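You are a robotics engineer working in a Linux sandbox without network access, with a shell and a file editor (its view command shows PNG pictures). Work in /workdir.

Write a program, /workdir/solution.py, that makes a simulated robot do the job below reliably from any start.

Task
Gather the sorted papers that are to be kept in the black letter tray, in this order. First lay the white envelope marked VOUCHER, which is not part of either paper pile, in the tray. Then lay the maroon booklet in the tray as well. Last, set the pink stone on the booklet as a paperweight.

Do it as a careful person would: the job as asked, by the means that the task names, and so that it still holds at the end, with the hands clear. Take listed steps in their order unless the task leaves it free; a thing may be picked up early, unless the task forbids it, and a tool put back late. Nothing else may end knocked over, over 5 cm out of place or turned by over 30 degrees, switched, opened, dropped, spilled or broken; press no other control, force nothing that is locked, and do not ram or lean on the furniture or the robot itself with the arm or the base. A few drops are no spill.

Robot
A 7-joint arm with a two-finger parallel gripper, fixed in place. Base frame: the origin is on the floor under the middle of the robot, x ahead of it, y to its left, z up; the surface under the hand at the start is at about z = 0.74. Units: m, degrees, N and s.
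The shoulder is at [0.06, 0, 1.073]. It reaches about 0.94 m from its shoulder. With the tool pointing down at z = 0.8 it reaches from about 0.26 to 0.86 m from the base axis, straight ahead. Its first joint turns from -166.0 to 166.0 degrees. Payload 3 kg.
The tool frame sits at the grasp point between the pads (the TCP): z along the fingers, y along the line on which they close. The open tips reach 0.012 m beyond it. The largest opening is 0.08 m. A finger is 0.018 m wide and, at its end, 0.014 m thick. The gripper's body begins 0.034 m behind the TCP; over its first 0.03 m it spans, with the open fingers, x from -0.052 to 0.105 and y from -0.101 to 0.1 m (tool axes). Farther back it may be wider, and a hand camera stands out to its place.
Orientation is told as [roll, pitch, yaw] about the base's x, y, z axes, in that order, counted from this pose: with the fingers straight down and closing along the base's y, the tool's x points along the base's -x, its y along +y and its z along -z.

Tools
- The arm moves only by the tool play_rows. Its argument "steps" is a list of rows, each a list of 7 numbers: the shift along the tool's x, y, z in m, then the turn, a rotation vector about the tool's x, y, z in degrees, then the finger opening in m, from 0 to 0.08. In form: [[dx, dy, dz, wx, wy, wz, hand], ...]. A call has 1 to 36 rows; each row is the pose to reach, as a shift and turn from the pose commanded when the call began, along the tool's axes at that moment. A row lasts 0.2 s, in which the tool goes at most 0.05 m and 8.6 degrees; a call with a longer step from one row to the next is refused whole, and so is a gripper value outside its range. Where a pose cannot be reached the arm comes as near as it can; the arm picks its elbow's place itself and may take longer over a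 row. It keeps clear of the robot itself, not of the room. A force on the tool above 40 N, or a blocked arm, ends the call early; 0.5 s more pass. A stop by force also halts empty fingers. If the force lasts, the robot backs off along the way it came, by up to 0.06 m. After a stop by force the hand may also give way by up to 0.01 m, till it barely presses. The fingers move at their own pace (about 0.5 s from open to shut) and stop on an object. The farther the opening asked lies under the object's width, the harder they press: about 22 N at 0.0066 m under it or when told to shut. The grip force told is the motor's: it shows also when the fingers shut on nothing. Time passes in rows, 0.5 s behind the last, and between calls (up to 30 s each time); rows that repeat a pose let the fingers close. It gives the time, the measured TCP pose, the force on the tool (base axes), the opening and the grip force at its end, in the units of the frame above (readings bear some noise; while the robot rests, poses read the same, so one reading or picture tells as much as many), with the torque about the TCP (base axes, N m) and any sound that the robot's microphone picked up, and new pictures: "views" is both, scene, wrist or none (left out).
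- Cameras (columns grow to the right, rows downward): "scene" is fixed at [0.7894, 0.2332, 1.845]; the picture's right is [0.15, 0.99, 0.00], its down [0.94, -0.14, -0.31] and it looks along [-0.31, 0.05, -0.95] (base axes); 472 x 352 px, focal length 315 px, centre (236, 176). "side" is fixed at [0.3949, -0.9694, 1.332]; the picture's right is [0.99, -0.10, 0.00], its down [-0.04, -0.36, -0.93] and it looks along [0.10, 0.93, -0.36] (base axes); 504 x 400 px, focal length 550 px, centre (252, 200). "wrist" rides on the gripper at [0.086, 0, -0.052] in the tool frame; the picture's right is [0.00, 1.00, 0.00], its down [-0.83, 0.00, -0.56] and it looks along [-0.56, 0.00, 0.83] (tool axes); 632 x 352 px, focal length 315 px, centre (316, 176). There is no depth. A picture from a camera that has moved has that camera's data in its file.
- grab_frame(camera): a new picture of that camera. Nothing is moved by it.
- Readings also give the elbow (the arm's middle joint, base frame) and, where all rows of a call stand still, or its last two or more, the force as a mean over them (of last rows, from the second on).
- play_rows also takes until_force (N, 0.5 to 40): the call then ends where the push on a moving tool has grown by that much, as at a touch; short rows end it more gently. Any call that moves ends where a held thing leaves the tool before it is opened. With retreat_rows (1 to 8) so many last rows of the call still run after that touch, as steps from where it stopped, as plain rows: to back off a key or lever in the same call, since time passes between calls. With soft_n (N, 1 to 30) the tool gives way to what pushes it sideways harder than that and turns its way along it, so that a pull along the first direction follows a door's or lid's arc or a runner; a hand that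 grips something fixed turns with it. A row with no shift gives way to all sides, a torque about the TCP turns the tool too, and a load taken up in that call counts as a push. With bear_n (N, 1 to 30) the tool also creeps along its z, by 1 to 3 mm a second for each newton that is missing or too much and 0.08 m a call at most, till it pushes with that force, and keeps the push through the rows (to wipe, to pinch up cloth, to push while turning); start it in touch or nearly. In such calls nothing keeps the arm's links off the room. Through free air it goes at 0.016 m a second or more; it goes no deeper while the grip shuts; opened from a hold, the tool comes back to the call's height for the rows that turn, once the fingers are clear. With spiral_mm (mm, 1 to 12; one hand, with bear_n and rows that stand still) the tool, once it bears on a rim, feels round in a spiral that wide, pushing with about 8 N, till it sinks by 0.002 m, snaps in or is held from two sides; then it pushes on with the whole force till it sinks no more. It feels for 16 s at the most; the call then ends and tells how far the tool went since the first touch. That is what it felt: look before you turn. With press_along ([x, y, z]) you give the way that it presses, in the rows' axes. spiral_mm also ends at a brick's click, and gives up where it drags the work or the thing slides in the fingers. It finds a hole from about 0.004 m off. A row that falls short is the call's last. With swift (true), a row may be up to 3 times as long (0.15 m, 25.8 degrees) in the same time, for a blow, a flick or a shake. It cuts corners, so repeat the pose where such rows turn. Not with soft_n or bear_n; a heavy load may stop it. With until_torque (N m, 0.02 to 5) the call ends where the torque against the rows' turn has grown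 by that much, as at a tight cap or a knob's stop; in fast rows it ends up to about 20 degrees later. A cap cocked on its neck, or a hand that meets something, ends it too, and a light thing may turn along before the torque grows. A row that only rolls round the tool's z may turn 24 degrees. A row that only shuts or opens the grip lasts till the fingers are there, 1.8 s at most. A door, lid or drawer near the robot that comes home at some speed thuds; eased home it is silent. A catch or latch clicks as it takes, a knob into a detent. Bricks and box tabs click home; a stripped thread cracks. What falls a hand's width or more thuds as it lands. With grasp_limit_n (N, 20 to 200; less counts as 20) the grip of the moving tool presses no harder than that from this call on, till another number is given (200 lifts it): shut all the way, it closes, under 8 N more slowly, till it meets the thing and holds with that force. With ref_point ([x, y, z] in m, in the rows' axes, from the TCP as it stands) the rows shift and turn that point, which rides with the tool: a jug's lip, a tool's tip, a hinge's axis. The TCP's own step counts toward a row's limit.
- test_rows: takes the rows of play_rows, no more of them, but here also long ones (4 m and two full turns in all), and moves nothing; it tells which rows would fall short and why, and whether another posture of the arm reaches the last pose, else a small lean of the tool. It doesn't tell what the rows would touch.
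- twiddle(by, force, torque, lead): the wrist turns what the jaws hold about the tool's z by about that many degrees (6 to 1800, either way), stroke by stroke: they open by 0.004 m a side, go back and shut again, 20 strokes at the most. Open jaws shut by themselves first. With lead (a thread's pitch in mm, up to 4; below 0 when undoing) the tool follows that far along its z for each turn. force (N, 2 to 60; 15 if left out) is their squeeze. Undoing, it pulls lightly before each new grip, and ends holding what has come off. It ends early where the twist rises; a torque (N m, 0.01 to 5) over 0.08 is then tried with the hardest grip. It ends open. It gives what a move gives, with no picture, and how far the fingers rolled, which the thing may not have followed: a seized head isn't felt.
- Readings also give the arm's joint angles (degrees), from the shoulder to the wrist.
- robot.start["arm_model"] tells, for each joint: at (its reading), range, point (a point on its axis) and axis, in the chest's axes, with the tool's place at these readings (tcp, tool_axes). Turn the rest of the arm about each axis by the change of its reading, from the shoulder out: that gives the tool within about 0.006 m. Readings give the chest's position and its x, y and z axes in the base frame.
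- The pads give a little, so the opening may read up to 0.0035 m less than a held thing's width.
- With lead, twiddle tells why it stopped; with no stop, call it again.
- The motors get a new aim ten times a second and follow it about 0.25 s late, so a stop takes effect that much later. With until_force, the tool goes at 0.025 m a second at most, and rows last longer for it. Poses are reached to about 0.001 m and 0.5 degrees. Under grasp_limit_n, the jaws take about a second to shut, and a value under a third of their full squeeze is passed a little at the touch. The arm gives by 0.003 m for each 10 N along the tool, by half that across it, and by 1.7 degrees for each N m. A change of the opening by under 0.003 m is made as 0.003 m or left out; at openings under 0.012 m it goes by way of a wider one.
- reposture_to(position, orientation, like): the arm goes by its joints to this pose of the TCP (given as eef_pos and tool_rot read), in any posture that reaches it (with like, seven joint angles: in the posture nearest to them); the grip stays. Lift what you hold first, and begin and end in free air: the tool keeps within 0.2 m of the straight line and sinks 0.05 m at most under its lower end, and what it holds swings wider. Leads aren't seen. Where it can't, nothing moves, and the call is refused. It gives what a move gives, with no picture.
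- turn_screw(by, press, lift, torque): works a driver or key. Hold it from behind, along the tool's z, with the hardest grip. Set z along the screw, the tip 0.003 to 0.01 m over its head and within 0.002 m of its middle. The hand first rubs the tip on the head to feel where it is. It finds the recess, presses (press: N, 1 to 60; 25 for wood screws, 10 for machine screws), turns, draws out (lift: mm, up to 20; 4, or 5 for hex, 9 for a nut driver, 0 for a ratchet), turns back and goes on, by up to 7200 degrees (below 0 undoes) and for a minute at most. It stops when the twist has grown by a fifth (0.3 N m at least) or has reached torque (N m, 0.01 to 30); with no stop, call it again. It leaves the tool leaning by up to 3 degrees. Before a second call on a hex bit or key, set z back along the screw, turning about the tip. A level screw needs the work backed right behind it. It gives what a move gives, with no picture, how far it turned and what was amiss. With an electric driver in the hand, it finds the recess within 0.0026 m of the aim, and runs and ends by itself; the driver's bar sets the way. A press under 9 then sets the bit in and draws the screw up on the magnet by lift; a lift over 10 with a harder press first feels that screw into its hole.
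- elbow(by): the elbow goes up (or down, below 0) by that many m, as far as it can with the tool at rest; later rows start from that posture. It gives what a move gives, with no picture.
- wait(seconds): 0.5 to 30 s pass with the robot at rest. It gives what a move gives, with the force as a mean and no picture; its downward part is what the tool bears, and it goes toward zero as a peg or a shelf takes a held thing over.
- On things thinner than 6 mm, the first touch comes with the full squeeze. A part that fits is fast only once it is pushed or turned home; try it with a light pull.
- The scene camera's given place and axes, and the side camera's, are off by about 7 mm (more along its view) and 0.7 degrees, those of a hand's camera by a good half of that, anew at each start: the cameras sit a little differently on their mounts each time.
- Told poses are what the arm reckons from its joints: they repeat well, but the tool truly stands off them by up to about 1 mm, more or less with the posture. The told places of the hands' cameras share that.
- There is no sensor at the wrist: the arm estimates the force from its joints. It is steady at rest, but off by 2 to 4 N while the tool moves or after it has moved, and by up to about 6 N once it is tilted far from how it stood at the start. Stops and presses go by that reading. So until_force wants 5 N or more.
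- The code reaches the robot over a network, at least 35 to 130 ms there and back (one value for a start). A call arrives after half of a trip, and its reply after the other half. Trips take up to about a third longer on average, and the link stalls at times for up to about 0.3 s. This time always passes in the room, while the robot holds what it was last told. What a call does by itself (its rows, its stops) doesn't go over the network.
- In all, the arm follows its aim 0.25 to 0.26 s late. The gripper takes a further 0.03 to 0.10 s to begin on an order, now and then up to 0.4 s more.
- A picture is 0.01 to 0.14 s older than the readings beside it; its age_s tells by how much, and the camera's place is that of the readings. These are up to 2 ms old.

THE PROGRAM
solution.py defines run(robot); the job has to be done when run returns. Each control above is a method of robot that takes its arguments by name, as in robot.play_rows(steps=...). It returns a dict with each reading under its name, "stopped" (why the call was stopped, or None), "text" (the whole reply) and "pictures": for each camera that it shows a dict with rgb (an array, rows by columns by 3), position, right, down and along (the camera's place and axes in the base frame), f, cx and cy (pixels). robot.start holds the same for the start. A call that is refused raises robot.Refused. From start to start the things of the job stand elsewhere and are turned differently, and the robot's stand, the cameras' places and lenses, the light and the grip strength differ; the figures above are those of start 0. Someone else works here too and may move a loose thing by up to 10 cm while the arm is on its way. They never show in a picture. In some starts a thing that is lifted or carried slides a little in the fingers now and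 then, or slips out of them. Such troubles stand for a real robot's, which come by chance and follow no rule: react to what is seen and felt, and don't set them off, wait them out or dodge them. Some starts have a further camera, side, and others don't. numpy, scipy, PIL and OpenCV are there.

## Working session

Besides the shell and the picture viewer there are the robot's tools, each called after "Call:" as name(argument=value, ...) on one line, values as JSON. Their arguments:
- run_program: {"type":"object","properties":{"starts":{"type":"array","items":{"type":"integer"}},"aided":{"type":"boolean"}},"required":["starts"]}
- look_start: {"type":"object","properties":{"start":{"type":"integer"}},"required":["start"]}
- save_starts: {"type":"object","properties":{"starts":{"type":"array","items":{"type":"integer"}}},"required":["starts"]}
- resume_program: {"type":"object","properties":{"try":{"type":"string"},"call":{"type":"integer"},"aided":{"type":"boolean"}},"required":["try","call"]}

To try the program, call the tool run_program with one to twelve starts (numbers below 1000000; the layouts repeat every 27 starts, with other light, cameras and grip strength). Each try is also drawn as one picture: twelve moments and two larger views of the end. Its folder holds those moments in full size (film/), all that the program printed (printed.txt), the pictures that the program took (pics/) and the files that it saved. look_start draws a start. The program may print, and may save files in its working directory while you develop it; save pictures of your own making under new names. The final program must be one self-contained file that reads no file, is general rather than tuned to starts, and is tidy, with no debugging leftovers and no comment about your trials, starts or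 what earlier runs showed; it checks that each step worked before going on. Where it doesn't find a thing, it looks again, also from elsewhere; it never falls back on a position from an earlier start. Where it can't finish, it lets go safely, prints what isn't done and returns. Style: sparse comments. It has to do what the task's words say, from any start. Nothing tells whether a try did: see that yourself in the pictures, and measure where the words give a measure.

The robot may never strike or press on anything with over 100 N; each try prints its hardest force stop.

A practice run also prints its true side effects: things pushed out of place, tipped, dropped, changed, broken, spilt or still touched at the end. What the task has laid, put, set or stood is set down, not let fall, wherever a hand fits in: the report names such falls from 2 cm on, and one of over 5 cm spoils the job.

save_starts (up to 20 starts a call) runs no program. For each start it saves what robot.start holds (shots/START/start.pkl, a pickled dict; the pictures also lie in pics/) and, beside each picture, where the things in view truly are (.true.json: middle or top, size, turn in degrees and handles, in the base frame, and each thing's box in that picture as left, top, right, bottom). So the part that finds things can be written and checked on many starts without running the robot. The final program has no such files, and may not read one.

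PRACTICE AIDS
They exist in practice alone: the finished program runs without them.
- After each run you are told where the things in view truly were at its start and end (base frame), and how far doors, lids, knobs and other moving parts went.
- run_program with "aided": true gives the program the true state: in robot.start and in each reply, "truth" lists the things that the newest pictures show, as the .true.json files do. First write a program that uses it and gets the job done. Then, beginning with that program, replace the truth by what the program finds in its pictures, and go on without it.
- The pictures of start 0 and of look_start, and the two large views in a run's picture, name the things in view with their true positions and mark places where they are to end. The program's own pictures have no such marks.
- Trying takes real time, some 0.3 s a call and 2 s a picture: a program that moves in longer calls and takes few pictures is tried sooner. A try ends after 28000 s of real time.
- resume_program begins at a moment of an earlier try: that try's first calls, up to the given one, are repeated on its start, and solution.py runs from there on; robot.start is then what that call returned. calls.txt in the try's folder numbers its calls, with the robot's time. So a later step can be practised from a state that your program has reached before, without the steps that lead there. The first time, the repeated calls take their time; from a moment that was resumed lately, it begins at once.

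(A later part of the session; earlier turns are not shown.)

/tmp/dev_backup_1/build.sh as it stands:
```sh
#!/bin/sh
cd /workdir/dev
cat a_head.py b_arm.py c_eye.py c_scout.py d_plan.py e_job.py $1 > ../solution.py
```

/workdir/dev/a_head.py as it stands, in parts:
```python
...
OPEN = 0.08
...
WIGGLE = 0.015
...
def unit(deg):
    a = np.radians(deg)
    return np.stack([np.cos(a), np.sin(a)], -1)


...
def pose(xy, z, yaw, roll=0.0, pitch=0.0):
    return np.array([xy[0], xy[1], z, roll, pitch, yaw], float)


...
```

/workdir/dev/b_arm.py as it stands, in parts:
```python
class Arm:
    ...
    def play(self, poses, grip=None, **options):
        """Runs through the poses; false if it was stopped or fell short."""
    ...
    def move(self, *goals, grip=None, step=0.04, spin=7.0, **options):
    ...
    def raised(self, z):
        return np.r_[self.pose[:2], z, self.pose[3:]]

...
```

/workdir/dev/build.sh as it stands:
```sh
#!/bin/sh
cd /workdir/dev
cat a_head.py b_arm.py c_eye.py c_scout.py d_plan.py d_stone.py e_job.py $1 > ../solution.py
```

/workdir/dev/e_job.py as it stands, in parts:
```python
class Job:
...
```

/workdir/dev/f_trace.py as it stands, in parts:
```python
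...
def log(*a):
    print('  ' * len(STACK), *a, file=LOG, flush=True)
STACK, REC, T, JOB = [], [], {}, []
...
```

Call:
run_program(starts=[65,66,67,68,69,70,71,72,73,74,75,76], aided=true)

```text
start 65: the program ran to its end; ended at 327 s after 189 calls; force stops 1, the hardest at 40 N; side effects: none; picture: runs/024_start65/film.png
truly, at the start (base frame, m): voucher envelope middle [0.713, 0.004, 0.741], turned -124.0 degrees; letter tray top [0.358, 0.421, 0.744], turned 155.0 degrees; maroon booklet middle [0.654, 0.192, 0.742], turned -55.0 degrees; rose quartz stone middle [0.348, 0.782, 0.803], turned -40.0 degrees; letter tray middle [0.358, 0.421, 0.773], turned 155.0 degrees; note sheet middle [0.454, 0.647, 0.74], its own corners [[0.366, 0.667, 0.74], [0.402, 0.574, 0.74], [0.542, 0.627, 0.74], [0.506, 0.721, 0.74]], 100% lying open
truly, at the end (base frame, m): voucher envelope middle [0.342, 0.392, 0.745], turned 155.0 degrees; letter tray top [0.358, 0.421, 0.744], turned 155.0 degrees; maroon booklet middle [0.339, 0.387, 0.747], turned 65.0 degrees; rose quartz stone middle [0.337, 0.384, 0.778], turned -40.0 degrees; letter tray middle [0.358, 0.421, 0.772], turned 155.0 degrees; note sheet middle [0.454, 0.647, 0.74], its own corners [[0.366, 0.667, 0.74], [0.402, 0.574, 0.74], [0.542, 0.627, 0.74], [0.506, 0.721, 0.74]], 100% lying open; stapled clinic bill middle [0.723, 0.642, 0.742], turned 121.0 degrees; stapled lease middle [0.732, 0.658, 0.743], turned 135.0 degrees; navy box lid middle [0.254, 0.772, 0.759], turned -47.0 degrees
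truly, parts that move: button of the front black pen slides from 0 (shut) to 6 (open) mm: -0 at the start, -0 to -0 on the way, -0 at the end; button of the rear black pen slides from 0 (shut) to 6 (open) mm: -0 at the start, -0 to -0 on the way, -0 at the end; button of the side black pen slides from 0 (shut) to 6 (open) mm: -0 at the start, -0 to -0 on the way, -0 at the end; button of the blue pen slides from 0 (shut) to 6 (open) mm: -0 at the start, -0 to -0 on the way, -0 at the end; top pages of the notebook turns from 0 (shut) to 178 (open) degrees: -0 at the start, -0 to -0 on the way, -0 at the end; near louvred closet door turns from 0 (shut) to 75 (open) degrees: 0 at the start, 0 to 0 on the way, 0 at the end

start 66: the program ran to its end; ended at 285 s after 177 calls; force stops 0; side effects: none; picture: runs/024_start66/film.png
truly, at the start (base frame, m): voucher envelope middle [0.819, -0.184, 0.741], turned -96.0 degrees; letter tray top [0.34, 0.32, 0.744], turned 41.0 degrees; maroon booklet middle [0.722, 0.091, 0.742], turned 78.0 degrees; rose quartz stone middle [0.383, 0.746, 0.803], turned -40.0 degrees; letter tray middle [0.34, 0.32, 0.772], turned 41.0 degrees
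truly, at the end (base frame, m): voucher envelope middle [0.311, 0.354, 0.745], turned 40.0 degrees; letter tray top [0.34, 0.32, 0.744], turned 41.0 degrees; maroon booklet middle [0.307, 0.36, 0.747], turned 130.0 degrees; rose quartz stone middle [0.306, 0.356, 0.778], turned -50.0 degrees; letter tray middle [0.34, 0.32, 0.772], turned 41.0 degrees; note sheet middle [0.489, 0.612, 0.74], its own corners [[0.401, 0.631, 0.74], [0.437, 0.538, 0.74], [0.577, 0.592, 0.74], [0.541, 0.685, 0.74]], 100% lying open; navy box lid middle [0.29, 0.737, 0.759], turned -47.0 degrees; dried starfish middle [0.276, 0.762, 0.783], turned 3.0 degrees
truly, parts that move: button of the front black pen slides from 0 (shut) to 6 (open) mm: -0 at the start, -0 to -0 on the way, -0 at the end; button of the side black pen slides from 0 (shut) to 6 (open) mm: -0 at the start, -0 to -0 on the way, -0 at the end; button of the blue pen slides from 0 (shut) to 6 (open) mm: -0 at the start, -0 to -0 on the way, -0 at the end; top pages of the notebook turns from 0 (shut) to 178 (open) degrees: -0 at the start, -0 to -0 on the way, -0 at the end; near louvred closet door turns from 0 (shut) to 75 (open) degrees: 0 at the start, 0 to 0 on the way, 0 at the end

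start 67: the program ran to its end; ended at 336 s after 192 calls; force stops 0; side effects: none; picture: runs/024_start67/film.png
truly, at the start (base frame, m): voucher envelope middle [0.843, -0.215, 0.741], turned -137.0 degrees; letter tray top [0.361, 0.239, 0.744], turned 53.0 degrees; maroon booklet middle [0.6, -0.052, 0.742], turned 140.0 degrees; rose quartz stone middle [0.348, 0.711, 0.803], turned -40.0 degrees; letter tray middle [0.361, 0.239, 0.772], turned 53.0 degrees
truly, at the end (base frame, m): voucher envelope middle [0.324, 0.266, 0.745], turned -127.0 degrees; letter tray top [0.361, 0.239, 0.744], turned 52.0 degrees; maroon booklet middle [0.319, 0.273, 0.747], turned -37.0 degrees; rose quartz stone middle [0.317, 0.269, 0.778], turned -39.0 degrees; letter tray middle [0.361, 0.239, 0.772], turned 52.0 degrees; note sheet middle [0.454, 0.576, 0.74], its own corners [[0.366, 0.596, 0.74], [0.402, 0.503, 0.74], [0.542, 0.557, 0.74], [0.506, 0.65, 0.74]], 100% lying open
truly, parts that move: button of the front black pen slides from 0 (shut) to 6 (open) mm: -0 at the start, -0 to -0 on the way, -0 at the end; button of the side black pen slides from 0 (shut) to 6 (open) mm: -0 at the start, -0 to -0 on the way, -0 at the end; button of the rear black pen slides from 0 (shut) to 6 (open) mm: -0 at the start, -0 to -0 on the way, -0 at the end; top pages of the notebook turns from 0 (shut) to 178 (open) degrees: -0 at the start, -0 to -0 on the way, -0 at the end; near louvred closet door turns from 0 (shut) to 75 (open) degrees: 0 at the start, 0 to 0 on the way, 0 at the end

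start 68: the program ran to its end; ended at 267 s after 174 calls; force stops 2, the hardest at 40 N; side effects: none; picture: runs/024_start68/film.png
truly, at the start (base frame, m): voucher envelope middle [0.59, -0.024, 0.741], turned 146.0 degrees; letter tray top [0.383, 0.326, 0.744], turned -123.0 degrees; maroon booklet middle [0.677, 0.157, 0.742], turned 21.0 degrees; rose quartz stone middle [0.348, 0.782, 0.803], turned -40.0 degrees
truly, at the end (base frame, m): voucher envelope middle [0.349, 0.358, 0.745], turned -122.0 degrees; letter tray top [0.383, 0.326, 0.744], turned -123.0 degrees; maroon booklet middle [0.343, 0.362, 0.747], turned 148.0 degrees; rose quartz stone middle [0.344, 0.36, 0.778], turned -40.0 degrees; letter tray middle [0.383, 0.326, 0.772], turned -123.0 degrees; note sheet middle [0.454, 0.647, 0.74], its own corners [[0.366, 0.667, 0.74], [0.402, 0.574, 0.74], [0.542, 0.627, 0.74], [0.506, 0.721, 0.74]], 100% lying open; stapled clinic bill middle [0.723, 0.642, 0.742], turned 121.0 degrees
truly, parts that move: button of the front black pen slides from 0 (shut) to 6 (open) mm: -0 at the start, -0 to -0 on the way, -0 at the end; button of the side black pen slides from 0 (shut) to 6 (open) mm: -0 at the start, -0 to -0 on the way, -0 at the end; button of the rear black pen slides from 0 (shut) to 6 (open) mm: -0 at the start, -0 to -0 on the way, -0 at the end; button of the blue pen slides from 0 (shut) to 6 (open) mm: -0 at the start, -0 to -0 on the way, -0 at the end; top pages of the notebook turns from 0 (shut) to 178 (open) degrees: -0 at the start, -0 to -0 on the way, -0 at the end; near louvred closet door turns from 0 (shut) to 75 (open) degrees: 0 at the start, 0 to 0 on the way, 0 at the end

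start 69: the program ran to its end; ended at 250 s after 143 calls; force stops 0; side effects: none; picture: runs/024_start69/film.png
truly, at the start (base frame, m): voucher envelope middle [0.841, -0.085, 0.741], turned 149.0 degrees; letter tray top [0.445, 0.229, 0.744], turned -49.0 degrees; maroon booklet middle [0.652, 0.062, 0.742], turned -138.0 degrees; rose quartz stone middle [0.383, 0.746, 0.803], turned -40.0 degrees; letter tray middle [0.445, 0.229, 0.772], turned -49.0 degrees
truly, at the end (base frame, m): voucher envelope middle [0.407, 0.198, 0.745], turned -50.0 degrees; letter tray top [0.445, 0.229, 0.744], turned -49.0 degrees; maroon booklet middle [0.401, 0.197, 0.747], turned 40.0 degrees; rose quartz stone middle [0.398, 0.199, 0.778], turned -140.0 degrees; letter tray middle [0.445, 0.229, 0.772], turned -49.0 degrees
truly, parts that move: button of the front black pen slides from 0 (shut) to 6 (open) mm: -0 at the start, -0 to -0 on the way, -0 at the end; button of the side black pen slides from 0 (shut) to 6 (open) mm: -0 at the start, -0 to -0 on the way, -0 at the end; button of the blue pen slides from 0 (shut) to 6 (open) mm: -0 at the start, -0 to -0 on the way, -0 at the end; top pages of the notebook turns from 0 (shut) to 178 (open) degrees: -0 at the start, -0 to -0 on the way, -0 at the end; near louvred closet door turns from 0 (shut) to 75 (open) degrees: 0 at the start, 0 to 0 on the way, 0 at the end

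start 70: the program ran to its end; ended at 279 s after 193 calls; force stops 0; side effects: none; picture: runs/024_start70/film.png
truly, at the start (base frame, m): voucher envelope middle [0.773, -0.159, 0.741], turned 58.0 degrees; letter tray top [0.381, 0.308, 0.744], turned -42.0 degrees; maroon booklet middle [0.603, 0.134, 0.742], turned 31.0 degrees; rose quartz stone middle [0.312, 0.746, 0.803], turned -40.0 degrees
truly, at the end (base frame, m): voucher envelope middle [0.356, 0.279, 0.745], turned -42.0 degrees; letter tray top [0.381, 0.308, 0.744], turned -42.0 degrees; maroon booklet middle [0.349, 0.275, 0.747], turned -132.0 degrees; rose quartz stone middle [0.348, 0.272, 0.778], turned -48.0 degrees; letter tray middle [0.381, 0.308, 0.772], turned -42.0 degrees; note sheet middle [0.418, 0.612, 0.74], its own corners [[0.33, 0.631, 0.74], [0.366, 0.538, 0.74], [0.506, 0.592, 0.74], [0.47, 0.685, 0.74]], 100% lying open; stapled course notes middle [0.815, 0.419, 0.745], turned -43.0 degrees; stapled loan statement middle [0.814, 0.438, 0.745], turned -47.0 degrees
truly, parts that move: button of the front black pen slides from 0 (shut) to 6 (open) mm: -0 at the start, -0 to -0 on the way, -0 at the end; button of the rear black pen slides from 0 (shut) to 6 (open) mm: -0 at the start, -0 to -0 on the way, -0 at the end; button of the side black pen slides from 0 (shut) to 6 (open) mm: -0 at the start, -0 to -0 on the way, -0 at the end; button of the blue pen slides from 0 (shut) to 6 (open) mm: -0 at the start, -0 to -0 on the way, -0 at the end; top pages of the notebook turns from 0 (shut) to 178 (open) degrees: -0 at the start, -0 to -0 on the way, -0 at the end; near louvred closet door turns from 0 (shut) to 75 (open) degrees: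 0 at the start, 0 to 0 on the way, 0 at the end

start 71: the program ran to its end; ended at 346 s after 225 calls; force stops 0; side effects: none; picture: runs/024_start71/film.png
truly, at the start (base frame, m): voucher envelope middle [0.685, -0.039, 0.741], turned 178.0 degrees; letter tray top [0.347, 0.346, 0.744], turned 163.0 degrees; maroon booklet middle [0.516, 0.058, 0.742], turned 140.0 degrees; rose quartz stone middle [0.312, 0.746, 0.803], turned -40.0 degrees; letter tray middle [0.347, 0.346, 0.772], turned 163.0 degrees
truly, at the end (base frame, m): voucher envelope middle [0.334, 0.309, 0.745], turned -17.0 degrees; letter tray top [0.347, 0.346, 0.744], turned 163.0 degrees; maroon booklet middle [0.331, 0.304, 0.747], turned 73.0 degrees; rose quartz stone middle [0.33, 0.302, 0.778], turned -107.0 degrees; letter tray middle [0.347, 0.346, 0.772], turned 163.0 degrees; note sheet middle [0.418, 0.612, 0.74], its own corners [[0.33, 0.631, 0.74], [0.366, 0.538, 0.74], [0.506, 0.592, 0.74], [0.47, 0.685, 0.74]], 100% lying open; stapled clinic bill middle [0.687, 0.607, 0.742], turned 121.0 degrees
truly, parts that move: button of the front black pen slides from 0 (shut) to 6 (open) mm: -0 at the start, -0 to -0 on the way, -0 at the end; button of the side black pen slides from 0 (shut) to 6 (open) mm: -0 at the start, -0 to -0 on the way, -0 at the end; button of the blue pen slides from 0 (shut) to 6 (open) mm: -0 at the start, -0 to -0 on the way, -0 at the end; top pages of the notebook turns from 0 (shut) to 178 (open) degrees: -0 at the start, -0 to -0 on the way, -0 at the end; near louvred closet door turns from 0 (shut) to 75 (open) degrees: 0 at the start, 0 to 0 on the way, 0 at the end

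start 72: the program ran to its end; ended at 277 s after 164 calls; force stops 0; side effects: none; picture: runs/024_start72/film.png
truly, at the start (base frame, m): voucher envelope middle [0.817, 0.015, 0.741], turned 74.0 degrees; letter tray top [0.394, 0.367, 0.744], turned 137.0 degrees; maroon booklet middle [0.578, 0.11, 0.742], turned -174.0 degrees; rose quartz stone middle [0.348, 0.782, 0.803], turned -40.0 degrees; letter tray middle [0.394, 0.367, 0.772], turned 137.0 degrees
truly, at the end (base frame, m): voucher envelope middle [0.364, 0.335, 0.745], turned -42.0 degrees; letter tray top [0.394, 0.367, 0.744], turned 137.0 degrees; maroon booklet middle [0.357, 0.332, 0.747], turned 48.0 degrees; rose quartz stone middle [0.355, 0.328, 0.778], turned -40.0 degrees; letter tray middle [0.394, 0.367, 0.772], turned 137.0 degrees; note sheet middle [0.454, 0.647, 0.74], its own corners [[0.366, 0.667, 0.74], [0.402, 0.574, 0.74], [0.542, 0.627, 0.74], [0.506, 0.721, 0.74]], 100% lying open
truly, parts that move: button of the front black pen slides from 0 (shut) to 6 (open) mm: -0 at the start, -0 to -0 on the way, -0 at the end; button of the rear black pen slides from 0 (shut) to 6 (open) mm: -0 at the start, -0 to -0 on the way, -0 at the end; button of the blue pen slides from 0 (shut) to 6 (open) mm: -0 at the start, -0 to -0 on the way, -0 at the end; button of the side black pen slides from 0 (shut) to 6 (open) mm: -0 at the start, -0 to -0 on the way, -0 at the end; top pages of the notebook turns from 0 (shut) to 178 (open) degrees: -0 at the start, -0 to -0 on the way, -0 at the end; near louvred closet door turns from 0 (shut) to 75 (open) degrees: 0 at the start, 0 to 0 on the way, 0 at the end

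start 73: the program ran to its end; ended at 409 s after 235 calls; force stops 0; side effects: none; picture: runs/024_start73/film.png
truly, at the start (base frame, m): voucher envelope middle [0.801, -0.069, 0.741], turned -159.0 degrees; letter tray top [0.356, 0.353, 0.744], turned 140.0 degrees; maroon booklet middle [0.545, 0.084, 0.742], turned -44.0 degrees; rose quartz stone middle [0.383, 0.746, 0.803], turned -40.0 degrees; letter tray middle [0.356, 0.353, 0.772], turned 140.0 degrees
truly, at the end (base frame, m): voucher envelope middle [0.326, 0.322, 0.745], turned -40.0 degrees; letter tray top [0.356, 0.353, 0.744], turned 140.0 degrees; maroon booklet middle [0.318, 0.318, 0.747], turned -130.0 degrees; rose quartz stone middle [0.316, 0.317, 0.778], turned -41.0 degrees; letter tray middle [0.356, 0.353, 0.772], turned 140.0 degrees; note sheet middle [0.489, 0.612, 0.74], its own corners [[0.401, 0.631, 0.74], [0.437, 0.538, 0.74], [0.577, 0.592, 0.74], [0.541, 0.685, 0.74]], 100% lying open
truly, parts that move: button of the front black pen slides from 0 (shut) to 6 (open) mm: -0 at the start, -0 to -0 on the way, -0 at the end; button of the side black pen slides from 0 (shut) to 6 (open) mm: -0 at the start, -0 to -0 on the way, -0 at the end; button of the rear black pen slides from 0 (shut) to 6 (open) mm: -0 at the start, -0 to -0 on the way, -0 at the end; top pages of the notebook turns from 0 (shut) to 178 (open) degrees: -0 at the start, -0 to -0 on the way, -0 at the end; near louvred closet door turns from 0 (shut) to 75 (open) degrees: 0 at the start, 0 to 0 on the way, 0 at the end

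start 74: the program ran to its end; ended at 263 s after 177 calls; force stops 0; side effects: none; picture: runs/024_start74/film.png
truly, at the start (base frame, m): voucher envelope middle [0.736, -0.002, 0.741], turned 140.0 degrees; letter tray top [0.41, 0.339, 0.744], turned -45.0 degrees; maroon booklet middle [0.577, 0.132, 0.742], turned 28.0 degrees; rose quartz stone middle [0.312, 0.746, 0.803], turned -40.0 degrees; letter tray middle [0.41, 0.339, 0.772], turned -45.0 degrees
truly, at the end (base frame, m): voucher envelope middle [0.38, 0.309, 0.745], turned -45.0 degrees; letter tray top [0.41, 0.339, 0.744], turned -45.0 degrees; maroon booklet middle [0.376, 0.305, 0.747], turned -135.0 degrees; rose quartz stone middle [0.375, 0.304, 0.778], turned -40.0 degrees; letter tray middle [0.41, 0.339, 0.772], turned -45.0 degrees; note sheet middle [0.418, 0.612, 0.74], its own corners [[0.33, 0.631, 0.74], [0.366, 0.538, 0.74], [0.506, 0.592, 0.74], [0.47, 0.685, 0.74]], 100% lying open; stapled course notes middle [0.815, 0.419, 0.745], turned -43.0 degrees; stapled loan statement middle [0.814, 0.438, 0.745], turned -47.0 degrees; stapled clinic bill middle [0.687, 0.607, 0.742], turned 121.0 degrees; stapled lease middle [0.697, 0.622, 0.743], turned 135.0 degrees; bank notice envelope middle [0.848, 0.413, 0.76], turned -136.0 degrees; water bill envelope middle [0.7, 0.637, 0.761], turned 46.0 degrees; folded receipt middle [0.698, 0.643, 0.762], turned 45.0 degrees; stapled pension report middle [0.724, 0.617, 0.743], turned 118.0 degrees; gas bill envelope middle [0.721, 0.633, 0.759], turned 47.0 degrees; folded reminder middle [0.705, 0.649, 0.765], turned 44.0 degrees
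truly, parts that move: button of the front black pen slides from 0 (shut) to 6 (open) mm: -0 at the start, -0 to -0 on the way, -0 at the end; button of the side black pen slides from 0 (shut) to 6 (open) mm: -0 at the start, -0 to -0 on the way, -0 at the end; button of the rear black pen slides from 0 (shut) to 6 (open) mm: -0 at the start, -0 to -0 on the way, -0 at the end; button of the blue pen slides from 0 (shut) to 6 (open) mm: -0 at the start, -0 to -0 on the way, -0 at the end; top pages of the notebook turns from 0 (shut) to 178 (open) degrees: -0 at the start, -0 to -0 on the way, -0 at the end; near louvred closet door turns from 0 (shut) to 75 (open) degrees: 0 at the start, 0 to 0 on the way, 0 at the end

start 75: the program ran to its end; ended at 358 s after 272 calls; force stops 0; side effects: none; picture: runs/024_start75/film.png
truly, at the start (base frame, m): voucher envelope middle [0.887, -0.102, 0.741], turned -33.0 degrees; letter tray top [0.443, 0.261, 0.744], turned 129.0 degrees; maroon booklet middle [0.651, 0.012, 0.742], turned 68.0 degrees; rose quartz stone middle [0.383, 0.746, 0.803], turned -40.0 degrees; letter tray middle [0.443, 0.261, 0.772], turned 129.0 degrees
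truly, at the end (base frame, m): voucher envelope middle [0.412, 0.239, 0.745], turned 129.0 degrees; letter tray top [0.443, 0.261, 0.744], turned 129.0 degrees; maroon booklet middle [0.406, 0.234, 0.747], turned -141.0 degrees; rose quartz stone middle [0.403, 0.233, 0.778], turned -60.0 degrees; letter tray middle [0.443, 0.261, 0.772], turned 129.0 degrees; note sheet middle [0.489, 0.612, 0.74], its own corners [[0.401, 0.632, 0.74], [0.437, 0.538, 0.74], [0.577, 0.592, 0.74], [0.541, 0.685, 0.74]], 100% lying open
truly, parts that move: button of the front black pen slides from 0 (shut) to 6 (open) mm: -0 at the start, -0 to -0 on the way, -0 at the end; button of the side black pen slides from 0 (shut) to 6 (open) mm: -0 at the start, -0 to -0 on the way, -0 at the end; button of the blue pen slides from 0 (shut) to 6 (open) mm: -0 at the start, -0 to -0 on the way, -0 at the end; top pages of the notebook turns from 0 (shut) to 178 (open) degrees: -0 at the start, -0 to -0 on the way, -0 at the end; near louvred closet door turns from 0 (shut) to 75 (open) degrees: 0 at the start, 0 to 0 on the way, 0 at the end

start 76: the program ran to its end; ended at 383 s after 216 calls; force stops 5, the hardest at 40 N; side effects: none; picture: runs/024_start76/film.png
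truly, at the start (base frame, m): voucher envelope middle [0.363, -0.401, 0.741], turned -24.0 degrees; letter tray top [0.444, 0.048, 0.744], turned -69.0 degrees; maroon booklet middle [0.495, -0.252, 0.742], turned 89.0 degrees; rose quartz stone middle [0.698, 0.307, 0.803], turned -85.0 degrees; letter tray middle [0.444, 0.048, 0.773], turned -69.0 degrees; note sheet middle [0.678, 0.137, 0.74], its own corners [[0.63, 0.213, 0.74], [0.589, 0.122, 0.74], [0.726, 0.061, 0.74], [0.767, 0.152, 0.74]], 100% lying open
truly, at the end (base frame, m): voucher envelope middle [0.405, 0.033, 0.745], turned 111.0 degrees; letter tray top [0.444, 0.048, 0.744], turned -69.0 degrees; maroon booklet middle [0.397, 0.031, 0.747], turned -159.0 degrees; rose quartz stone middle [0.392, 0.029, 0.778], turned -75.0 degrees; letter tray middle [0.444, 0.048, 0.772], turned -69.0 degrees; note sheet middle [0.678, 0.137, 0.74], its own corners [[0.63, 0.213, 0.74], [0.589, 0.122, 0.74], [0.726, 0.061, 0.74], [0.767, 0.152, 0.74]], 100% lying open; stapled clinic bill middle [0.865, -0.057, 0.742], turned 76.0 degrees
truly, parts that move: button of the front black pen slides from 0 (shut) to 6 (open) mm: -0 at the start, -0 to -0 on the way, -0 at the end; button of the side black pen slides from 0 (shut) to 6 (open) mm: -0 at the start, -0 to -0 on the way, -0 at the end; button of the blue pen slides from 0 (shut) to 6 (open) mm: -0 at the start, -0 to -0 on the way, -0 at the end; top pages of the notebook turns from 0 (shut) to 178 (open) degrees: -0 at the start, -0 to -0 on the way, -0 at the end; near louvred closet door turns from 0 (shut) to 75 (open) degrees: 0 at the start, 0 to 0 on the way, 0 at the end
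```

```bash
cd /workdir && python3 dev/sum.py 'runs/024_*' | cut -c1-420; grep -h "feel\|plan" runs/024*/log.txt | cut -c1-130
```

```text
024_start65 strokes 11 maxerr [2.8 0.7] cal [3.32 1.557 4.656] [-0.039 0.239 -0.214] pics 6 | tray [ 4.2 13.4] 0.3 p2 | yaw -45.10 stone uv [-1.049 0.458] | 
 STOP #36 stopped in row 26: the force on the tool passed its limit at 40 N (the readings are from after the stop); the commanded pose is now the measured one
  | stone [-0.6 -0.5 -1.1] 0 p3 | tray [ 4.3 12.7] 0.5 p1 | stone [ 1.1 -0.8 -1.3] 0 p2 
024_start66 strokes 9 maxerr [1.7 0.5] cal [ 1.805 0.071 11.674] [-0.137 -0.077 -0.496] pics 7 | tray [ 0.5 -1.8] -0.5 p2 | yaw -45.33 stone uv [-1.05 0.454] | stone [ 0.3 -1. 0.3] 0 p3 | tray [-0.7 -1.4] -0.5 p1 | stone [0.5 0.3 0.9] 0 p2 
024_start67 strokes 11 maxerr [3.1 0.8] cal [ 1.505 -4.528 5.442] [ 0.528 0.139 -0.39 ] pics 7 | tray [-0.5 -1.1] 0.2 p2 | yaw -44.97 stone uv [-1.051 0.46 ] | stone [-0.2 -0.1 -0.5] 0 p3 | tray [-0.8 -1.2] 0.9 p1 | stone [-0.3 -0.3 0.6] 0 p2 
024_start68 strokes 8 maxerr [2.1 0.7] cal [-4.113 1.387 -0.086] [ 0.072 0.241 -0.104] pics 9 | tray [3.5 7. ] 0.9 p2 | yaw -45.11 stone uv [-1.047 0.457] | 
 STOP #31 stopped in row 4: the force on the tool passed its limit at 40 N (the readings are from after the stop); the commanded pose is now the measured one
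  | 
 STOP #50 stopped in row 8: the force on the tool passed its limit at 40 N (the readings are from after the stop); the commanded pose is now the measured one
  | stone [-0.4 -1.4 -0.3] 0 p3 | tray [1.6 5.7] 0.4 p1 | stone [1.4 0.7 1.3] 0 p2 
024_start69 strokes 6 maxerr [2.8 0.7] cal [-2.353 3.026 -6.46 ] [ 0.33 -0.059 -0.111] pics 6 | tray [-4. -2.1] -0.7 p2 | yaw -45.02 stone uv [-1.045 0.458] | stone [-0.7 0.4 0.1] 0 p3 | tray [-4. -2.1] -0.4 p1 | stone [-0.1 0.5 0.5] 0 p2 
024_start70 strokes 8 maxerr [1.7 0.4] cal [ 2.163 -1.05 1.306] [-0.014 0.126 -0.208] pics 12 | tray [2.7 3. ] -0.1 p3 | yaw -45.11 stone uv [-1.047 0.456] | find envelope -> [0.537 0.043] -3 err [0.5 0.5] -0.1 pics 4 #68 | find envelope -> [0.52 0.022] -3 err [0.6 0.3] -0.1 pics 3 #82 | stone [-0. -0.4 0.6] 0 p3 | tray [2.2 2.2] 0.0 p1 | stone [1.3 0.6 0.7] 0 p5 
024_start71 strokes 11 maxerr [2.5 0.6] cal [ 3.691 -2.703 1.659] [ 0.076 -0.126 -0.112] pics 12 | tray [1. 2.8] 0.0 p2 | yaw -45.34 stone uv [-1.049 0.453] | stone [-0.6 0.6 -1.4] 0 p3 | 
 STOP #191 stopped in row 5: the held thing left the tool; the commanded pose is now the measured one
  | 
 carry_stone [ 0.332 0.303 0.776 0. 15. 161.319] -> False w 0.0 q [ 53. 56. 28. 74. -39. 45. -139.] #191
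  | 
 move_stone [-0.355 0.456] foot 0.774 tilt 0 -> False w 0.08 q [ 50. 47. 31. 80. -37. 48. -139.] #193
  | tray [1.1 2.9] 0.2 p1 | stone [-0.2 0. -1.7] 0 p2 | tray [0. 3.1] 0.1 p1 | stone [-0.5 -0.1 -0.5] 0 p2 
024_start72 strokes 8 maxerr [2.  0.6] cal [-0.308 1.402 -6.339] [ 0.16 0.239 -0.393] pics 7 | tray [0.1 2.1] 0.7 p2 | yaw -45.33 stone uv [-1.052 0.455] | stone [-1. -0.3 -0. ] 0 p3 | tray [0.7 2.3] 0.4 p1 | stone [ 0.8 -0.1 -0.1] 0 p2 
024_start73 strokes 13 maxerr [2.4 0.6] cal [ 0.69 -1.477 -0.442] [ 0.144 -0.008 -0.211] pics 8 | tray [-0.2 4.9] 0.2 p2 | yaw -45.20 stone uv [-1.048 0.455] | 
 lay envelope -> False w 0.0011 q [ 32. 27. 19. 115. -7. 84. -84.] #90
  | tray [-0.4 4.6] -0.1 p1 | stone [-0.6 0.6 0.3] 0 p3 | tray [1.5 5.1] -0.4 p1 | stone [0.3 1.3 0.5] 0 p2 
024_start74 strokes 7 maxerr [2.2 0.5] cal [3.7 5.566 7.091] [ 0.238 -0.07 0.072] pics 13 | tray [2.1 4.2] 0.3 p3 | yaw -45.05 stone uv [-1.048 0.456] | find envelope -> [0.499 0.06 ] 6 err [1.1 0. ] -0.4 pics 3 #44 | find envelope -> [0.502 0.019] 6 err [ 1.1 -0.5] -0.1 pics 4 #66 | find booklet -> [0.273 0.21 ] -17 err [ 0.8 -1. ] -0.2 pics 3 #89 | stone [ 0. 0.7 -1. ] 0 p3 | tray [2.4 3.8] 0.1 p1 | stone [1.9 0.9 
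024_start75 strokes 10 maxerr [1.8 0.6] cal [-1.02 2.809 0.797] [0.17 0.083 0.446] pics 19 | tray [3.7 3.9] -0.2 p5 | yaw -45.15 stone uv [-1.049 0.456] | find envelope -> [0.655 0.215] 12 err [-0.2 0.1] -0.5 pics 4 #45 | find booklet -> [0.408 0.128] 23 err [-1. -0.2] -0.0 pics 4 #50 | find envelope -> [0.596 0.137] 13 err [-0.2 0.2] 0.1 pics 3 #78 | find booklet -> [0.369 0.285] 23 err [-0.8 -0.3] -0.1 pics 4 #142 
 STOP #226 stopped in row 4: the held thing left the tool; the commanded pose is now the measured one
  | 
 carry_stone [ 0.406 0.234 0.776 0. 15. 212.526] -> False w 0.0 q [ 68. 57. -1. 65. -4. 43. -163.] #226
  | 
 move_stone [-0.301 0.46 ] foot 0.774 tilt 0 -> False w 0.0796 q [ 68. 47. -0. 73. -5. 45. -162.] #228
  | tray [3. 3.2] -0.3 p3 | find booklet -> [0.078 0.112] -6 err [-0.1 1.4] -0.4 pics 3 #238 | stone [0.4 0.4 1. ] 0 p2 | tray [3.4 3.7] -0.0 p4 | find booklet -> [0.077 0.111] -6 err [-0.5 0.6] -0.6 pics 3 #267 | stone [ 0.8 0.8 -0.2] 0 p3 
024_start76 strokes 13 maxerr [1.5 0.7] cal [ 2.019 -3.798 0.386] [ 0.387 -0.028 0.022] pics 8 | tray [1.2 0.4] 0.7 p2 | yaw -90.47 stone uv [-1.05 0.453] | 
 STOP #43 stopped in row 8: the force on the tool passed its limit at 40 N (the readings are from after the stop); the commanded pose is now the measured one
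  | 
 STOP #52 stopped in row 11: the force on the tool passed its limit at 40 N (the readings are from after the stop); the commanded pose is now the measured one
  | 
 STOP #61 stopped in row 8: the force on the tool passed its limit at 40 N (the readings are from after the stop); the commanded pose is now the measured one
  | 
 STOP #80 stopped in row 8: the force on the tool passed its limit at 40 N (the readings are from after the stop); the commanded pose is now the measured one
  | 
 STOP #137 stopped in row 36: the force on the tool passed its limit at 40 N (the readings are from after the stop); the commanded pose is now the measured one
  | stone [-0. -1.2 -0.4] 0 p3 | tray [1.8 0.8] 0.6 p1 | stone [ 0.3 -0.3 0.7] 0 p2 
   plan [  0.349   0.783   0.8     0.     25.    232.757] [  0.339   0.386   0.776   0.     25.    232.757]
   feel True [-0.  0.  1.] calls 1 [-1.1  1.3  0.4] False
     feel True [-0. -0.  9.] calls 1 [-1.5  1.8 -2.6] True
   plan [  0.385   0.747   0.802   0.     15.    232.497] [  0.306   0.358   0.776   0.     15.    222.497]
   feel True [-0. -0. -0.] calls 1 [-0.4 -0.1  1.2] False
     feel True [ 0. -0. 13.] calls 1 [-0.9  0.6 -2. ] True
   plan [ 0.35   0.713  0.8   10.     0.    53.907] [ 0.318  0.272  0.776 10.     0.    53.907]
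   feel True [-1. -1. -0.] calls 1 [ 0.2 -0.2  2.5] False
     feel True [ 0.  0. 13.] calls 1 [ 0.7  0.3 -2.4] True
   plan [  0.349   0.782   0.801   0.     20.    232.707] [  0.344   0.361   0.776   0.     20.    232.707]
   feel True [ 0. -1. -0.] calls 1 [-1.1 -1.3  1.2] False
     feel True [ 1. -0.  9.] calls 1 [-1.3 -2.7 -3.5] True
   plan [  0.384   0.748   0.801   0.     25.    232.585] [  0.399   0.198   0.776   0.     25.    132.585]
   feel True [-0.  0.  0.] calls 1 [0.1 0.8 0.7] False
     feel True [ 0. -0. 10.] calls 1 [-1.4 -0.3 -2.4] True
   plan [  0.314   0.748   0.801   0.      5.    234.271] [  0.35    0.275   0.775   0.      5.    224.271]
   feel True [ 0.  0. -0.] calls 1 [-2.1 -0.7 -0.3] False
     feel True [-0. -0. 13.] calls 1 [-2.  -0.8 -3.5] True
   plan [  0.313   0.748   0.8     0.     15.    231.319] [  0.332   0.303   0.776   0.     15.    161.319]
   feel True [ 1. -0. -0.] calls 1 [ 1.5 -0.2  0.7] False
   plan [  0.325   0.741   0.8     0.     15.    215.33 ] [  0.33    0.304   0.776   0.     15.    165.33 ]
   feel True [-1.  1. -0.] calls 1 [ 0.  -0.3  0.7] False
     feel True [ 1.  0. 19.] calls 1 [ 0.   1.5 -2.4] True
   plan [  0.349   0.783   0.801   0.     25.    232.782] [  0.357   0.33    0.776   0.     25.    232.782]
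   feel True [1. 0. 0.] calls 1 [-0.1  1.4  1.2] False
     feel True [0. 0. 9.] calls 1 [-0.3  1.1 -3.1] True
   plan [  0.384   0.748   0.802   0.     15.    232.58 ] [  0.317   0.319   0.776   0.     15.    232.58 ]
   feel True [ 0. -0. -1.] calls 1 [0.7 1.  0.7] False
     feel True [ 0. -0. 11.] calls 1 [ 0.1 -0.1 -2.3] True
   plan [  0.314   0.748   0.8     0.     15.    228.258] [  0.377   0.306   0.776   0.     15.    228.258]
   feel True [ 1. -0.  0.] calls 1 [ 0.3 -0.6  0.7] False
     feel True [0. 1. 8.] calls 1 [ 0.6 -1.8  2.3] True
   plan [  0.385   0.748   0.801   0.     15.    232.526] [  0.406   0.234   0.776   0.     15.    212.526]
   feel True [ 0. -0. -0.] calls 1 [0.2 0.2 1.3] False
   plan [  0.387   0.743   0.802   0.     15.    232.248] [  0.406   0.234   0.776   0.     15.    212.248]
   feel True [-0.  0.  0.] calls 1 [-2.2  1.6  1.5] False
     feel True [ 0.  0. 10.] calls 1 [-2.8  2.6 -2.7] True
   plan [ 0.702  0.306  0.802  0.    10.     8.527] [ 0.395  0.03   0.778  0.    10.    18.527]
   feel True [-0.  0.  0.] calls 1 [0.1 0.1 1.4] False
     feel True [ 1.  0. 11.] calls 1 [-0.4  0.7 -1.3] True
```

```bash
cd /workdir && for s in 76 68 65; do grep -B3 -A1 "STOP" runs/024_start$s/log.txt | cut -c1-110; done; grep -B8 -A14 "lay envelope -> False" runs/024_start73/log.txt | cut -c1-130; ls runs/024_start76 runs/024_start76/pics | head -20
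```

```text
 find envelope -> [0.445 0.096] 67 err [-0.8 -0.8] -0.7 pics 1 #37
 stroke  envelope [0.445 0.096] -66.795
   ~ envelope [-0.001 -0.004  0.   ] -6 z 0.741 tilt 0 #43
   STOP #43 stopped in row 8: the force on the tool passed its limit at 40 N (the readings are from after the 
 find envelope -> [0.45  0.096] 61 err [-0.3 -0.4] -0.2 pics 1 #46
 stroke  envelope [0.45  0.096] -61.304
   ~ envelope [ 0.001 -0.003  0.   ] -8 z 0.741 tilt 0 #52
   STOP #52 stopped in row 11: the force on the tool passed its limit at 40 N (the readings are from after the
 find envelope -> [0.453 0.098] 53 err [-0.5 -0.2] -0.7 pics 1 #55
 stroke  envelope [0.453 0.098] -52.757
   ~ envelope [0.004 0.001 0.   ] -7 z 0.741 tilt 0 #61
   STOP #61 stopped in row 8: the force on the tool passed its limit at 40 N (the readings are from after the 
 find envelope -> [0.452 0.102] 46 err [-0.9 -0.5] -0.0 pics 1 #64
--
   ~ envelope [ 0.005 -0.007  0.   ] -32 z 0.741 tilt 0 #70
 find envelope -> [0.459 0.108] 15 err [-1.1  0. ] 0.1 pics 1 #73
 stroke  envelope [0.459 0.108] -14.579
   STOP #80 stopped in row 8: the force on the tool passed its limit at 40 N (the readings are from after the 
 find envelope -> [0.461 0.11 ] 9 err [-0.5 -0.3] 0.1 pics 1 #83
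--
 find booklet -> [0.249 0.253] 89 err [-1.3 -0.4] -0.1 pics 1 #131
 stroke  booklet [0.249 0.253] -89.334
   ~ booklet [-0.007 -0.007  0.   ] -53 z 0.742 tilt 0 #137
   STOP #137 stopped in row 36: the force on the tool passed its limit at 40 N (the readings are from after th
 find booklet -> [0.255 0.246] 36 err [-1.1  0.4] 0.0 pics 1 #141
 find envelope -> [0.39 0.06] 12 err [-0.6  0.8] 0.6 pics 1 #25
 stroke  envelope [0.516 0.085]
   ~ envelope [ 0.012 -0.008  0.   ] 1 z 0.741 tilt 0 #31
   STOP #31 stopped in row 4: the force on the tool passed its limit at 40 N (the readings are from after the 
 find envelope -> [0.407 0.063] 12 err [ 0.2 -0.7] -0.3 pics 1 #34
--
 find envelope -> [0.479 0.079] 12 err [ 0.9 -0.4] -0.1 pics 2 #44
 stroke  envelope [0.479 0.079] -12.026
   ~ envelope [0.006 0.004 0.   ] -6 z 0.741 tilt 0 #50
   STOP #50 stopped in row 8: the force on the tool passed its limit at 40 N (the readings are from after the 
 find envelope -> [0.48  0.087] 6 err [0.1 0.2] -0.1 pics 1 #53
 find envelope -> [0.474 0.116] -79 err [-0.4 -0.4] -0.1 pics 1 #30
 stroke  envelope [0.474 0.116] 78.993
   ~ envelope [0.01 0.   0.  ] 25 z 0.741 tilt 0 #36
   STOP #36 stopped in row 26: the force on the tool passed its limit at 40 N (the readings are from after the
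 find envelope -> [0.482 0.123] -54 err [-0.9 -0.9] -0.0 pics 1 #39
 stroke  envelope [0.501 0.015]
   ~ envelope [-0.012 -0.005  0.   ] 0 z 0.741 tilt 0 #78
 find envelope -> [0.504 0.019] 0 err [-0.2  0.6] -0.1 pics 1 #81
   ~ envelope [0.085 0.083 0.074] 0 z 0.815 tilt 45 #87
 take envelope -> 0.011 w 0.0011 q [ -4.  33.  -8. 112.  86.  39. -37.] #87
   ~ envelope [-0.355  0.311  0.059] 155 z 0.874 tilt 45 #88
   ~ envelope [-0.053  0.054  0.   ] 30 z 0.874 tilt 45 #89
   ~ envelope [ 0.     0.    -0.034] 0 z 0.84 tilt 45 #90
 lay envelope -> False w 0.0011 q [ 32.  27.  19. 115.  -7.  84. -84.] #90
   ~ envelope [ 0.322 -0.307  0.034] -155 z 0.874 tilt 45 #91
   ~ envelope [ 0.069 -0.074  0.   ] -30 z 0.874 tilt 45 #92
   ~ envelope [ 0.001  0.    -0.096] 0 z 0.778 tilt 45 #93
   ~ envelope [-0.002 -0.001 -0.006] 0 z 0.772 tilt 40 #94
   ~ envelope [-0.003 -0.003 -0.006] 0 z 0.766 tilt 31 #95
   ~ envelope [-0.002 -0.002 -0.007] 0 z 0.759 tilt 22 #96
   ~ envelope [-0.002 -0.002 -0.01 ] 0 z 0.749 tilt 10 #97
   ~ envelope [ 0.001  0.    -0.008] 0 z 0.741 tilt 0 #98
 lay envelope -> True w 0.0799 q [ -7.  22.  -9. 120.  79.  42. -34.] #99
 find_tray -> [-0.045  0.162] -85 err [-0.4  4.6] -0.1 pics 1 #101
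 find envelope -> [0.505 0.103] 1 err [-1.   0.6] 0.3 pics 1 #103
 stroke  envelope [0.501 0.023]
   ~ envelope [-0.044 -0.043  0.   ] 0 z 0.741 tilt 0 #109
 find envelope -> [0.504 0.041] 0 err [-0.5  0.9] -0.2 pics 1 #112
runs/024_start76:
calls.txt
film
film.png
log.txt
pics
printed.txt
rec.pkl
solution.py

runs/024_start76/pics:
000_scene.json
000_scene.png
000_side.json
000_side.png
000_wrist.json
000_wrist.png
002_wrist.json
002_wrist.png
003_scene.json
```

```bash
cd /workdir && sed -n 36,44p runs/024_start76/calls.txt; cat > dev/x_bear.py <<'E'

def do(self):
    JOB.append(self)
    arm = self.arm; arm.grip = OPEN
    r = arm.robot
    def rep(t): log(t, arm.pose.round(4).tolist(), arm.force, r.last['torque'], round(arm.width, 4), arm.joints, r.last['time'])
    rep('start'); log(r.start['text'][:900])
    start, twist = arm.pose, -60
    rows = 36
    yaws = start[5] + twist * np.arange(1, rows + 1) / rows
    sway = WIGGLE * np.sin(np.arange(1, rows + 1) * np.pi / 3)
    P = [pose(start[:2] + s * unit(yaw), start[2], yaw) for s, yaw in zip(sway, yaws)]
    arm.play(P, bear_n=14); rep('all'); log(r.last['text'][:1200])
Job.do = do
E
dev/build.sh "f_trace.py x_bear.py"
```

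```text
36 51.4 s play_rows
37 51.5 s grab_frame
38 56.5 s play_rows
39 56.6 s grab_frame
40 57.8 s play_rows
41 59.5 s play_rows
42 60.9 s play_rows
43 62.9 s play_rows
44 64.5 s play_rows
```

Call:
resume_program(try="024_start76", call=42)

```text
start 76: the program ran to its end; ended at 69 s after 1 calls; force stops 0; side effects: mail voucher is still touched; picture: runs/025_start76/film.png
truly, at the start (base frame, m): voucher envelope middle [0.363, -0.401, 0.741], turned -24.0 degrees; letter tray top [0.444, 0.048, 0.744], turned -69.0 degrees; maroon booklet middle [0.495, -0.252, 0.742], turned 89.0 degrees; rose quartz stone middle [0.698, 0.307, 0.803], turned -85.0 degrees; letter tray middle [0.444, 0.048, 0.773], turned -69.0 degrees; note sheet middle [0.678, 0.137, 0.74], its own corners [[0.63, 0.213, 0.74], [0.589, 0.122, 0.74], [0.726, 0.061, 0.74], [0.767, 0.152, 0.74]], 100% lying open
truly, at the end (base frame, m): voucher envelope middle [0.341, -0.452, 0.741], turned -58.0 degrees; letter tray top [0.444, 0.048, 0.744], turned -69.0 degrees; maroon booklet middle [0.495, -0.252, 0.742], turned 89.0 degrees; rose quartz stone middle [0.698, 0.307, 0.803], turned -85.0 degrees; green highlighter cap middle [0.711, -0.545, 0.847], turned -163.0 degrees; black pen middle [0.719, -0.554, 0.803], turned 170.0 degrees; black pen middle [0.727, -0.566, 0.8], turned 151.0 degrees; speckled pen cup middle [0.736, -0.559, 0.79], turned -90.0 degrees; blue pen middle [0.737, -0.572, 0.801], turned 152.0 degrees; black pen middle [0.747, -0.564, 0.8], turned 144.0 degrees; teal marker cap middle [0.747, -0.528, 0.857], turned -164.0 degrees
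```

```bash
cd /workdir && cat runs/025*/log.txt | cut -c1-700
```

```text
 start [0.3357, -0.4475, 0.7534, 0.0, 0.0, 66.3] [-2.1  2.3 13.9] [0.22, 0.18, -0.09] 0.0799 [ -62.8   32.     3.6  129.4   -5.9   18.8 -120.4] 60.9
 time: 60.9
eef_pos: [0.3357, -0.4475, 0.7534]
tool_rot: [0.0, 0.0, 66.3]
contact_force: [-2.1, 2.3, 13.9]
mean force: [-2.31, 2.39, 13.22]
torque: [0.22, 0.18, -0.09]
gripper_width: 0.0799
grasp_force: 0.2
joint angles: [-62.8, 32.0, 3.6, 129.4, -5.9, 18.8, -120.4]
elbow: [0.1729, -0.2092, 1.2971]
joints allow a turn about the tool's z of: [290.0, -130.0]
chest position: [-0.0003, 0.0003, 1.0729]
chest axes: [[1.0, 0.0, 0.0002], [0.0, 1.0, -0.0003], [-0.0002, 0.0003, 1.0]]
 all [0.3319, -0.4503, 0.7536, 0.0, 0.0, 6.3] [-7.3 -0.9 13.4] [-0.09, 0.15, 0.13] 0.0799 [-50.9  32.2  -6.5 129.2  10.9  19.  -73.2] 68.7
 time: 68.7
eef_pos: [0.3319, -0.4503, 0.7536]
tool_rot: [0.0, -0.1, 6.5]
contact_force: [-7.3, -0.9, 13.4]
torque: [-0.09, 0.15, 0.13]
gripper_width: 0.0799
grasp_force: 0.1
joint angles: [-50.9, 32.2, -6.5, 129.2, 10.9, 19.0, -73.2]
elbow: [0.2031, -0.1901, 1.297]
joints allow a turn about the tool's z of: [230.0, -190.0]
chest position: [-0.0004, 0.0002, 1.0729]
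chest axes: [[1.0, 0.0, 0.0003], [0.0, 1.0, -0.0002], [-0.0003, 0.0002, 1.0]]
```

```bash
cd /workdir && cat > dev/x_bear.py <<'E'

def do(self):
    JOB.append(self)
    arm = self.arm; arm.grip = OPEN
    r = arm.robot
    home = arm.pose.copy()
    def rep(t): log(t, arm.pose.round(4).tolist(), arm.force, r.last['torque'], arm.joints, r.last['time'])
    for name, opts, per in (('now', dict(bear_n=14, press_along=[0, 0, 1]), 6), ('noalong', dict(bear_n=14), 6), ('10', dict(bear_n=10, press_along=[0, 0, 1]), 6), ('slow', dict(bear_n=14, press_along=[0, 0, 1]), 12)):
        for k in range(8):
            arm.move(arm.raised(home[2] + 0.012)); arm.move(np.r_[home[:2], home[2] + 0.012, home[3:]])
            arm.move(arm.raised(home[2] - 0.008), step=0.005, until_force=6)
            arm.play([arm.pose] * 4, **opts)
            start, twist = arm.pose, 8 * (-1) ** k
            rows = 24
            yaws = start[5] + twist * np.arange(1, rows + 1) / rows
            sway = WIGGLE * np.sin(np.arange(1, rows + 1) * 2 * np.pi / per)
            P = [pose(start[:2] + s * unit(yaw), start[2], yaw) for s, yaw in zip(sway, yaws)]
            arm.play(P, **opts); rep(name)
            if arm.stopped: log(r.last['text'][:500].replace('\n', ' | '))
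Job.do = do
E
dev/build.sh "f_trace.py x_bear.py"
```

```text
(no output)
```

Call:
resume_program(try="024_start76", call=42)

```text
start 76: the program ran to its end; ended at 367 s after 160 calls; force stops 7, the hardest at 44 N; side effects: none; picture: runs/026_start76/film.png
truly, at the start (base frame, m): voucher envelope middle [0.363, -0.401, 0.741], turned -24.0 degrees; letter tray top [0.444, 0.048, 0.744], turned -69.0 degrees; maroon booklet middle [0.495, -0.252, 0.742], turned 89.0 degrees; rose quartz stone middle [0.698, 0.307, 0.803], turned -85.0 degrees; letter tray middle [0.444, 0.048, 0.773], turned -69.0 degrees; note sheet middle [0.678, 0.137, 0.74], its own corners [[0.63, 0.213, 0.74], [0.589, 0.122, 0.74], [0.726, 0.061, 0.74], [0.767, 0.152, 0.74]], 100% lying open
truly, at the end (base frame, m): voucher envelope middle [0.361, -0.527, 0.741], turned -29.0 degrees; letter tray top [0.444, 0.048, 0.744], turned -69.0 degrees; maroon booklet middle [0.495, -0.252, 0.742], turned 89.0 degrees; rose quartz stone middle [0.698, 0.307, 0.803], turned -85.0 degrees; green highlighter cap middle [0.711, -0.545, 0.847], turned -163.0 degrees; black pen middle [0.719, -0.554, 0.803], turned 170.0 degrees; black pen middle [0.727, -0.566, 0.8], turned 151.0 degrees; speckled pen cup middle [0.736, -0.559, 0.79], turned -90.0 degrees; blue pen middle [0.737, -0.572, 0.801], turned 152.0 degrees; black pen middle [0.747, -0.564, 0.8], turned 144.0 degrees; teal marker cap middle [0.747, -0.528, 0.857], turned -164.0 degrees
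```

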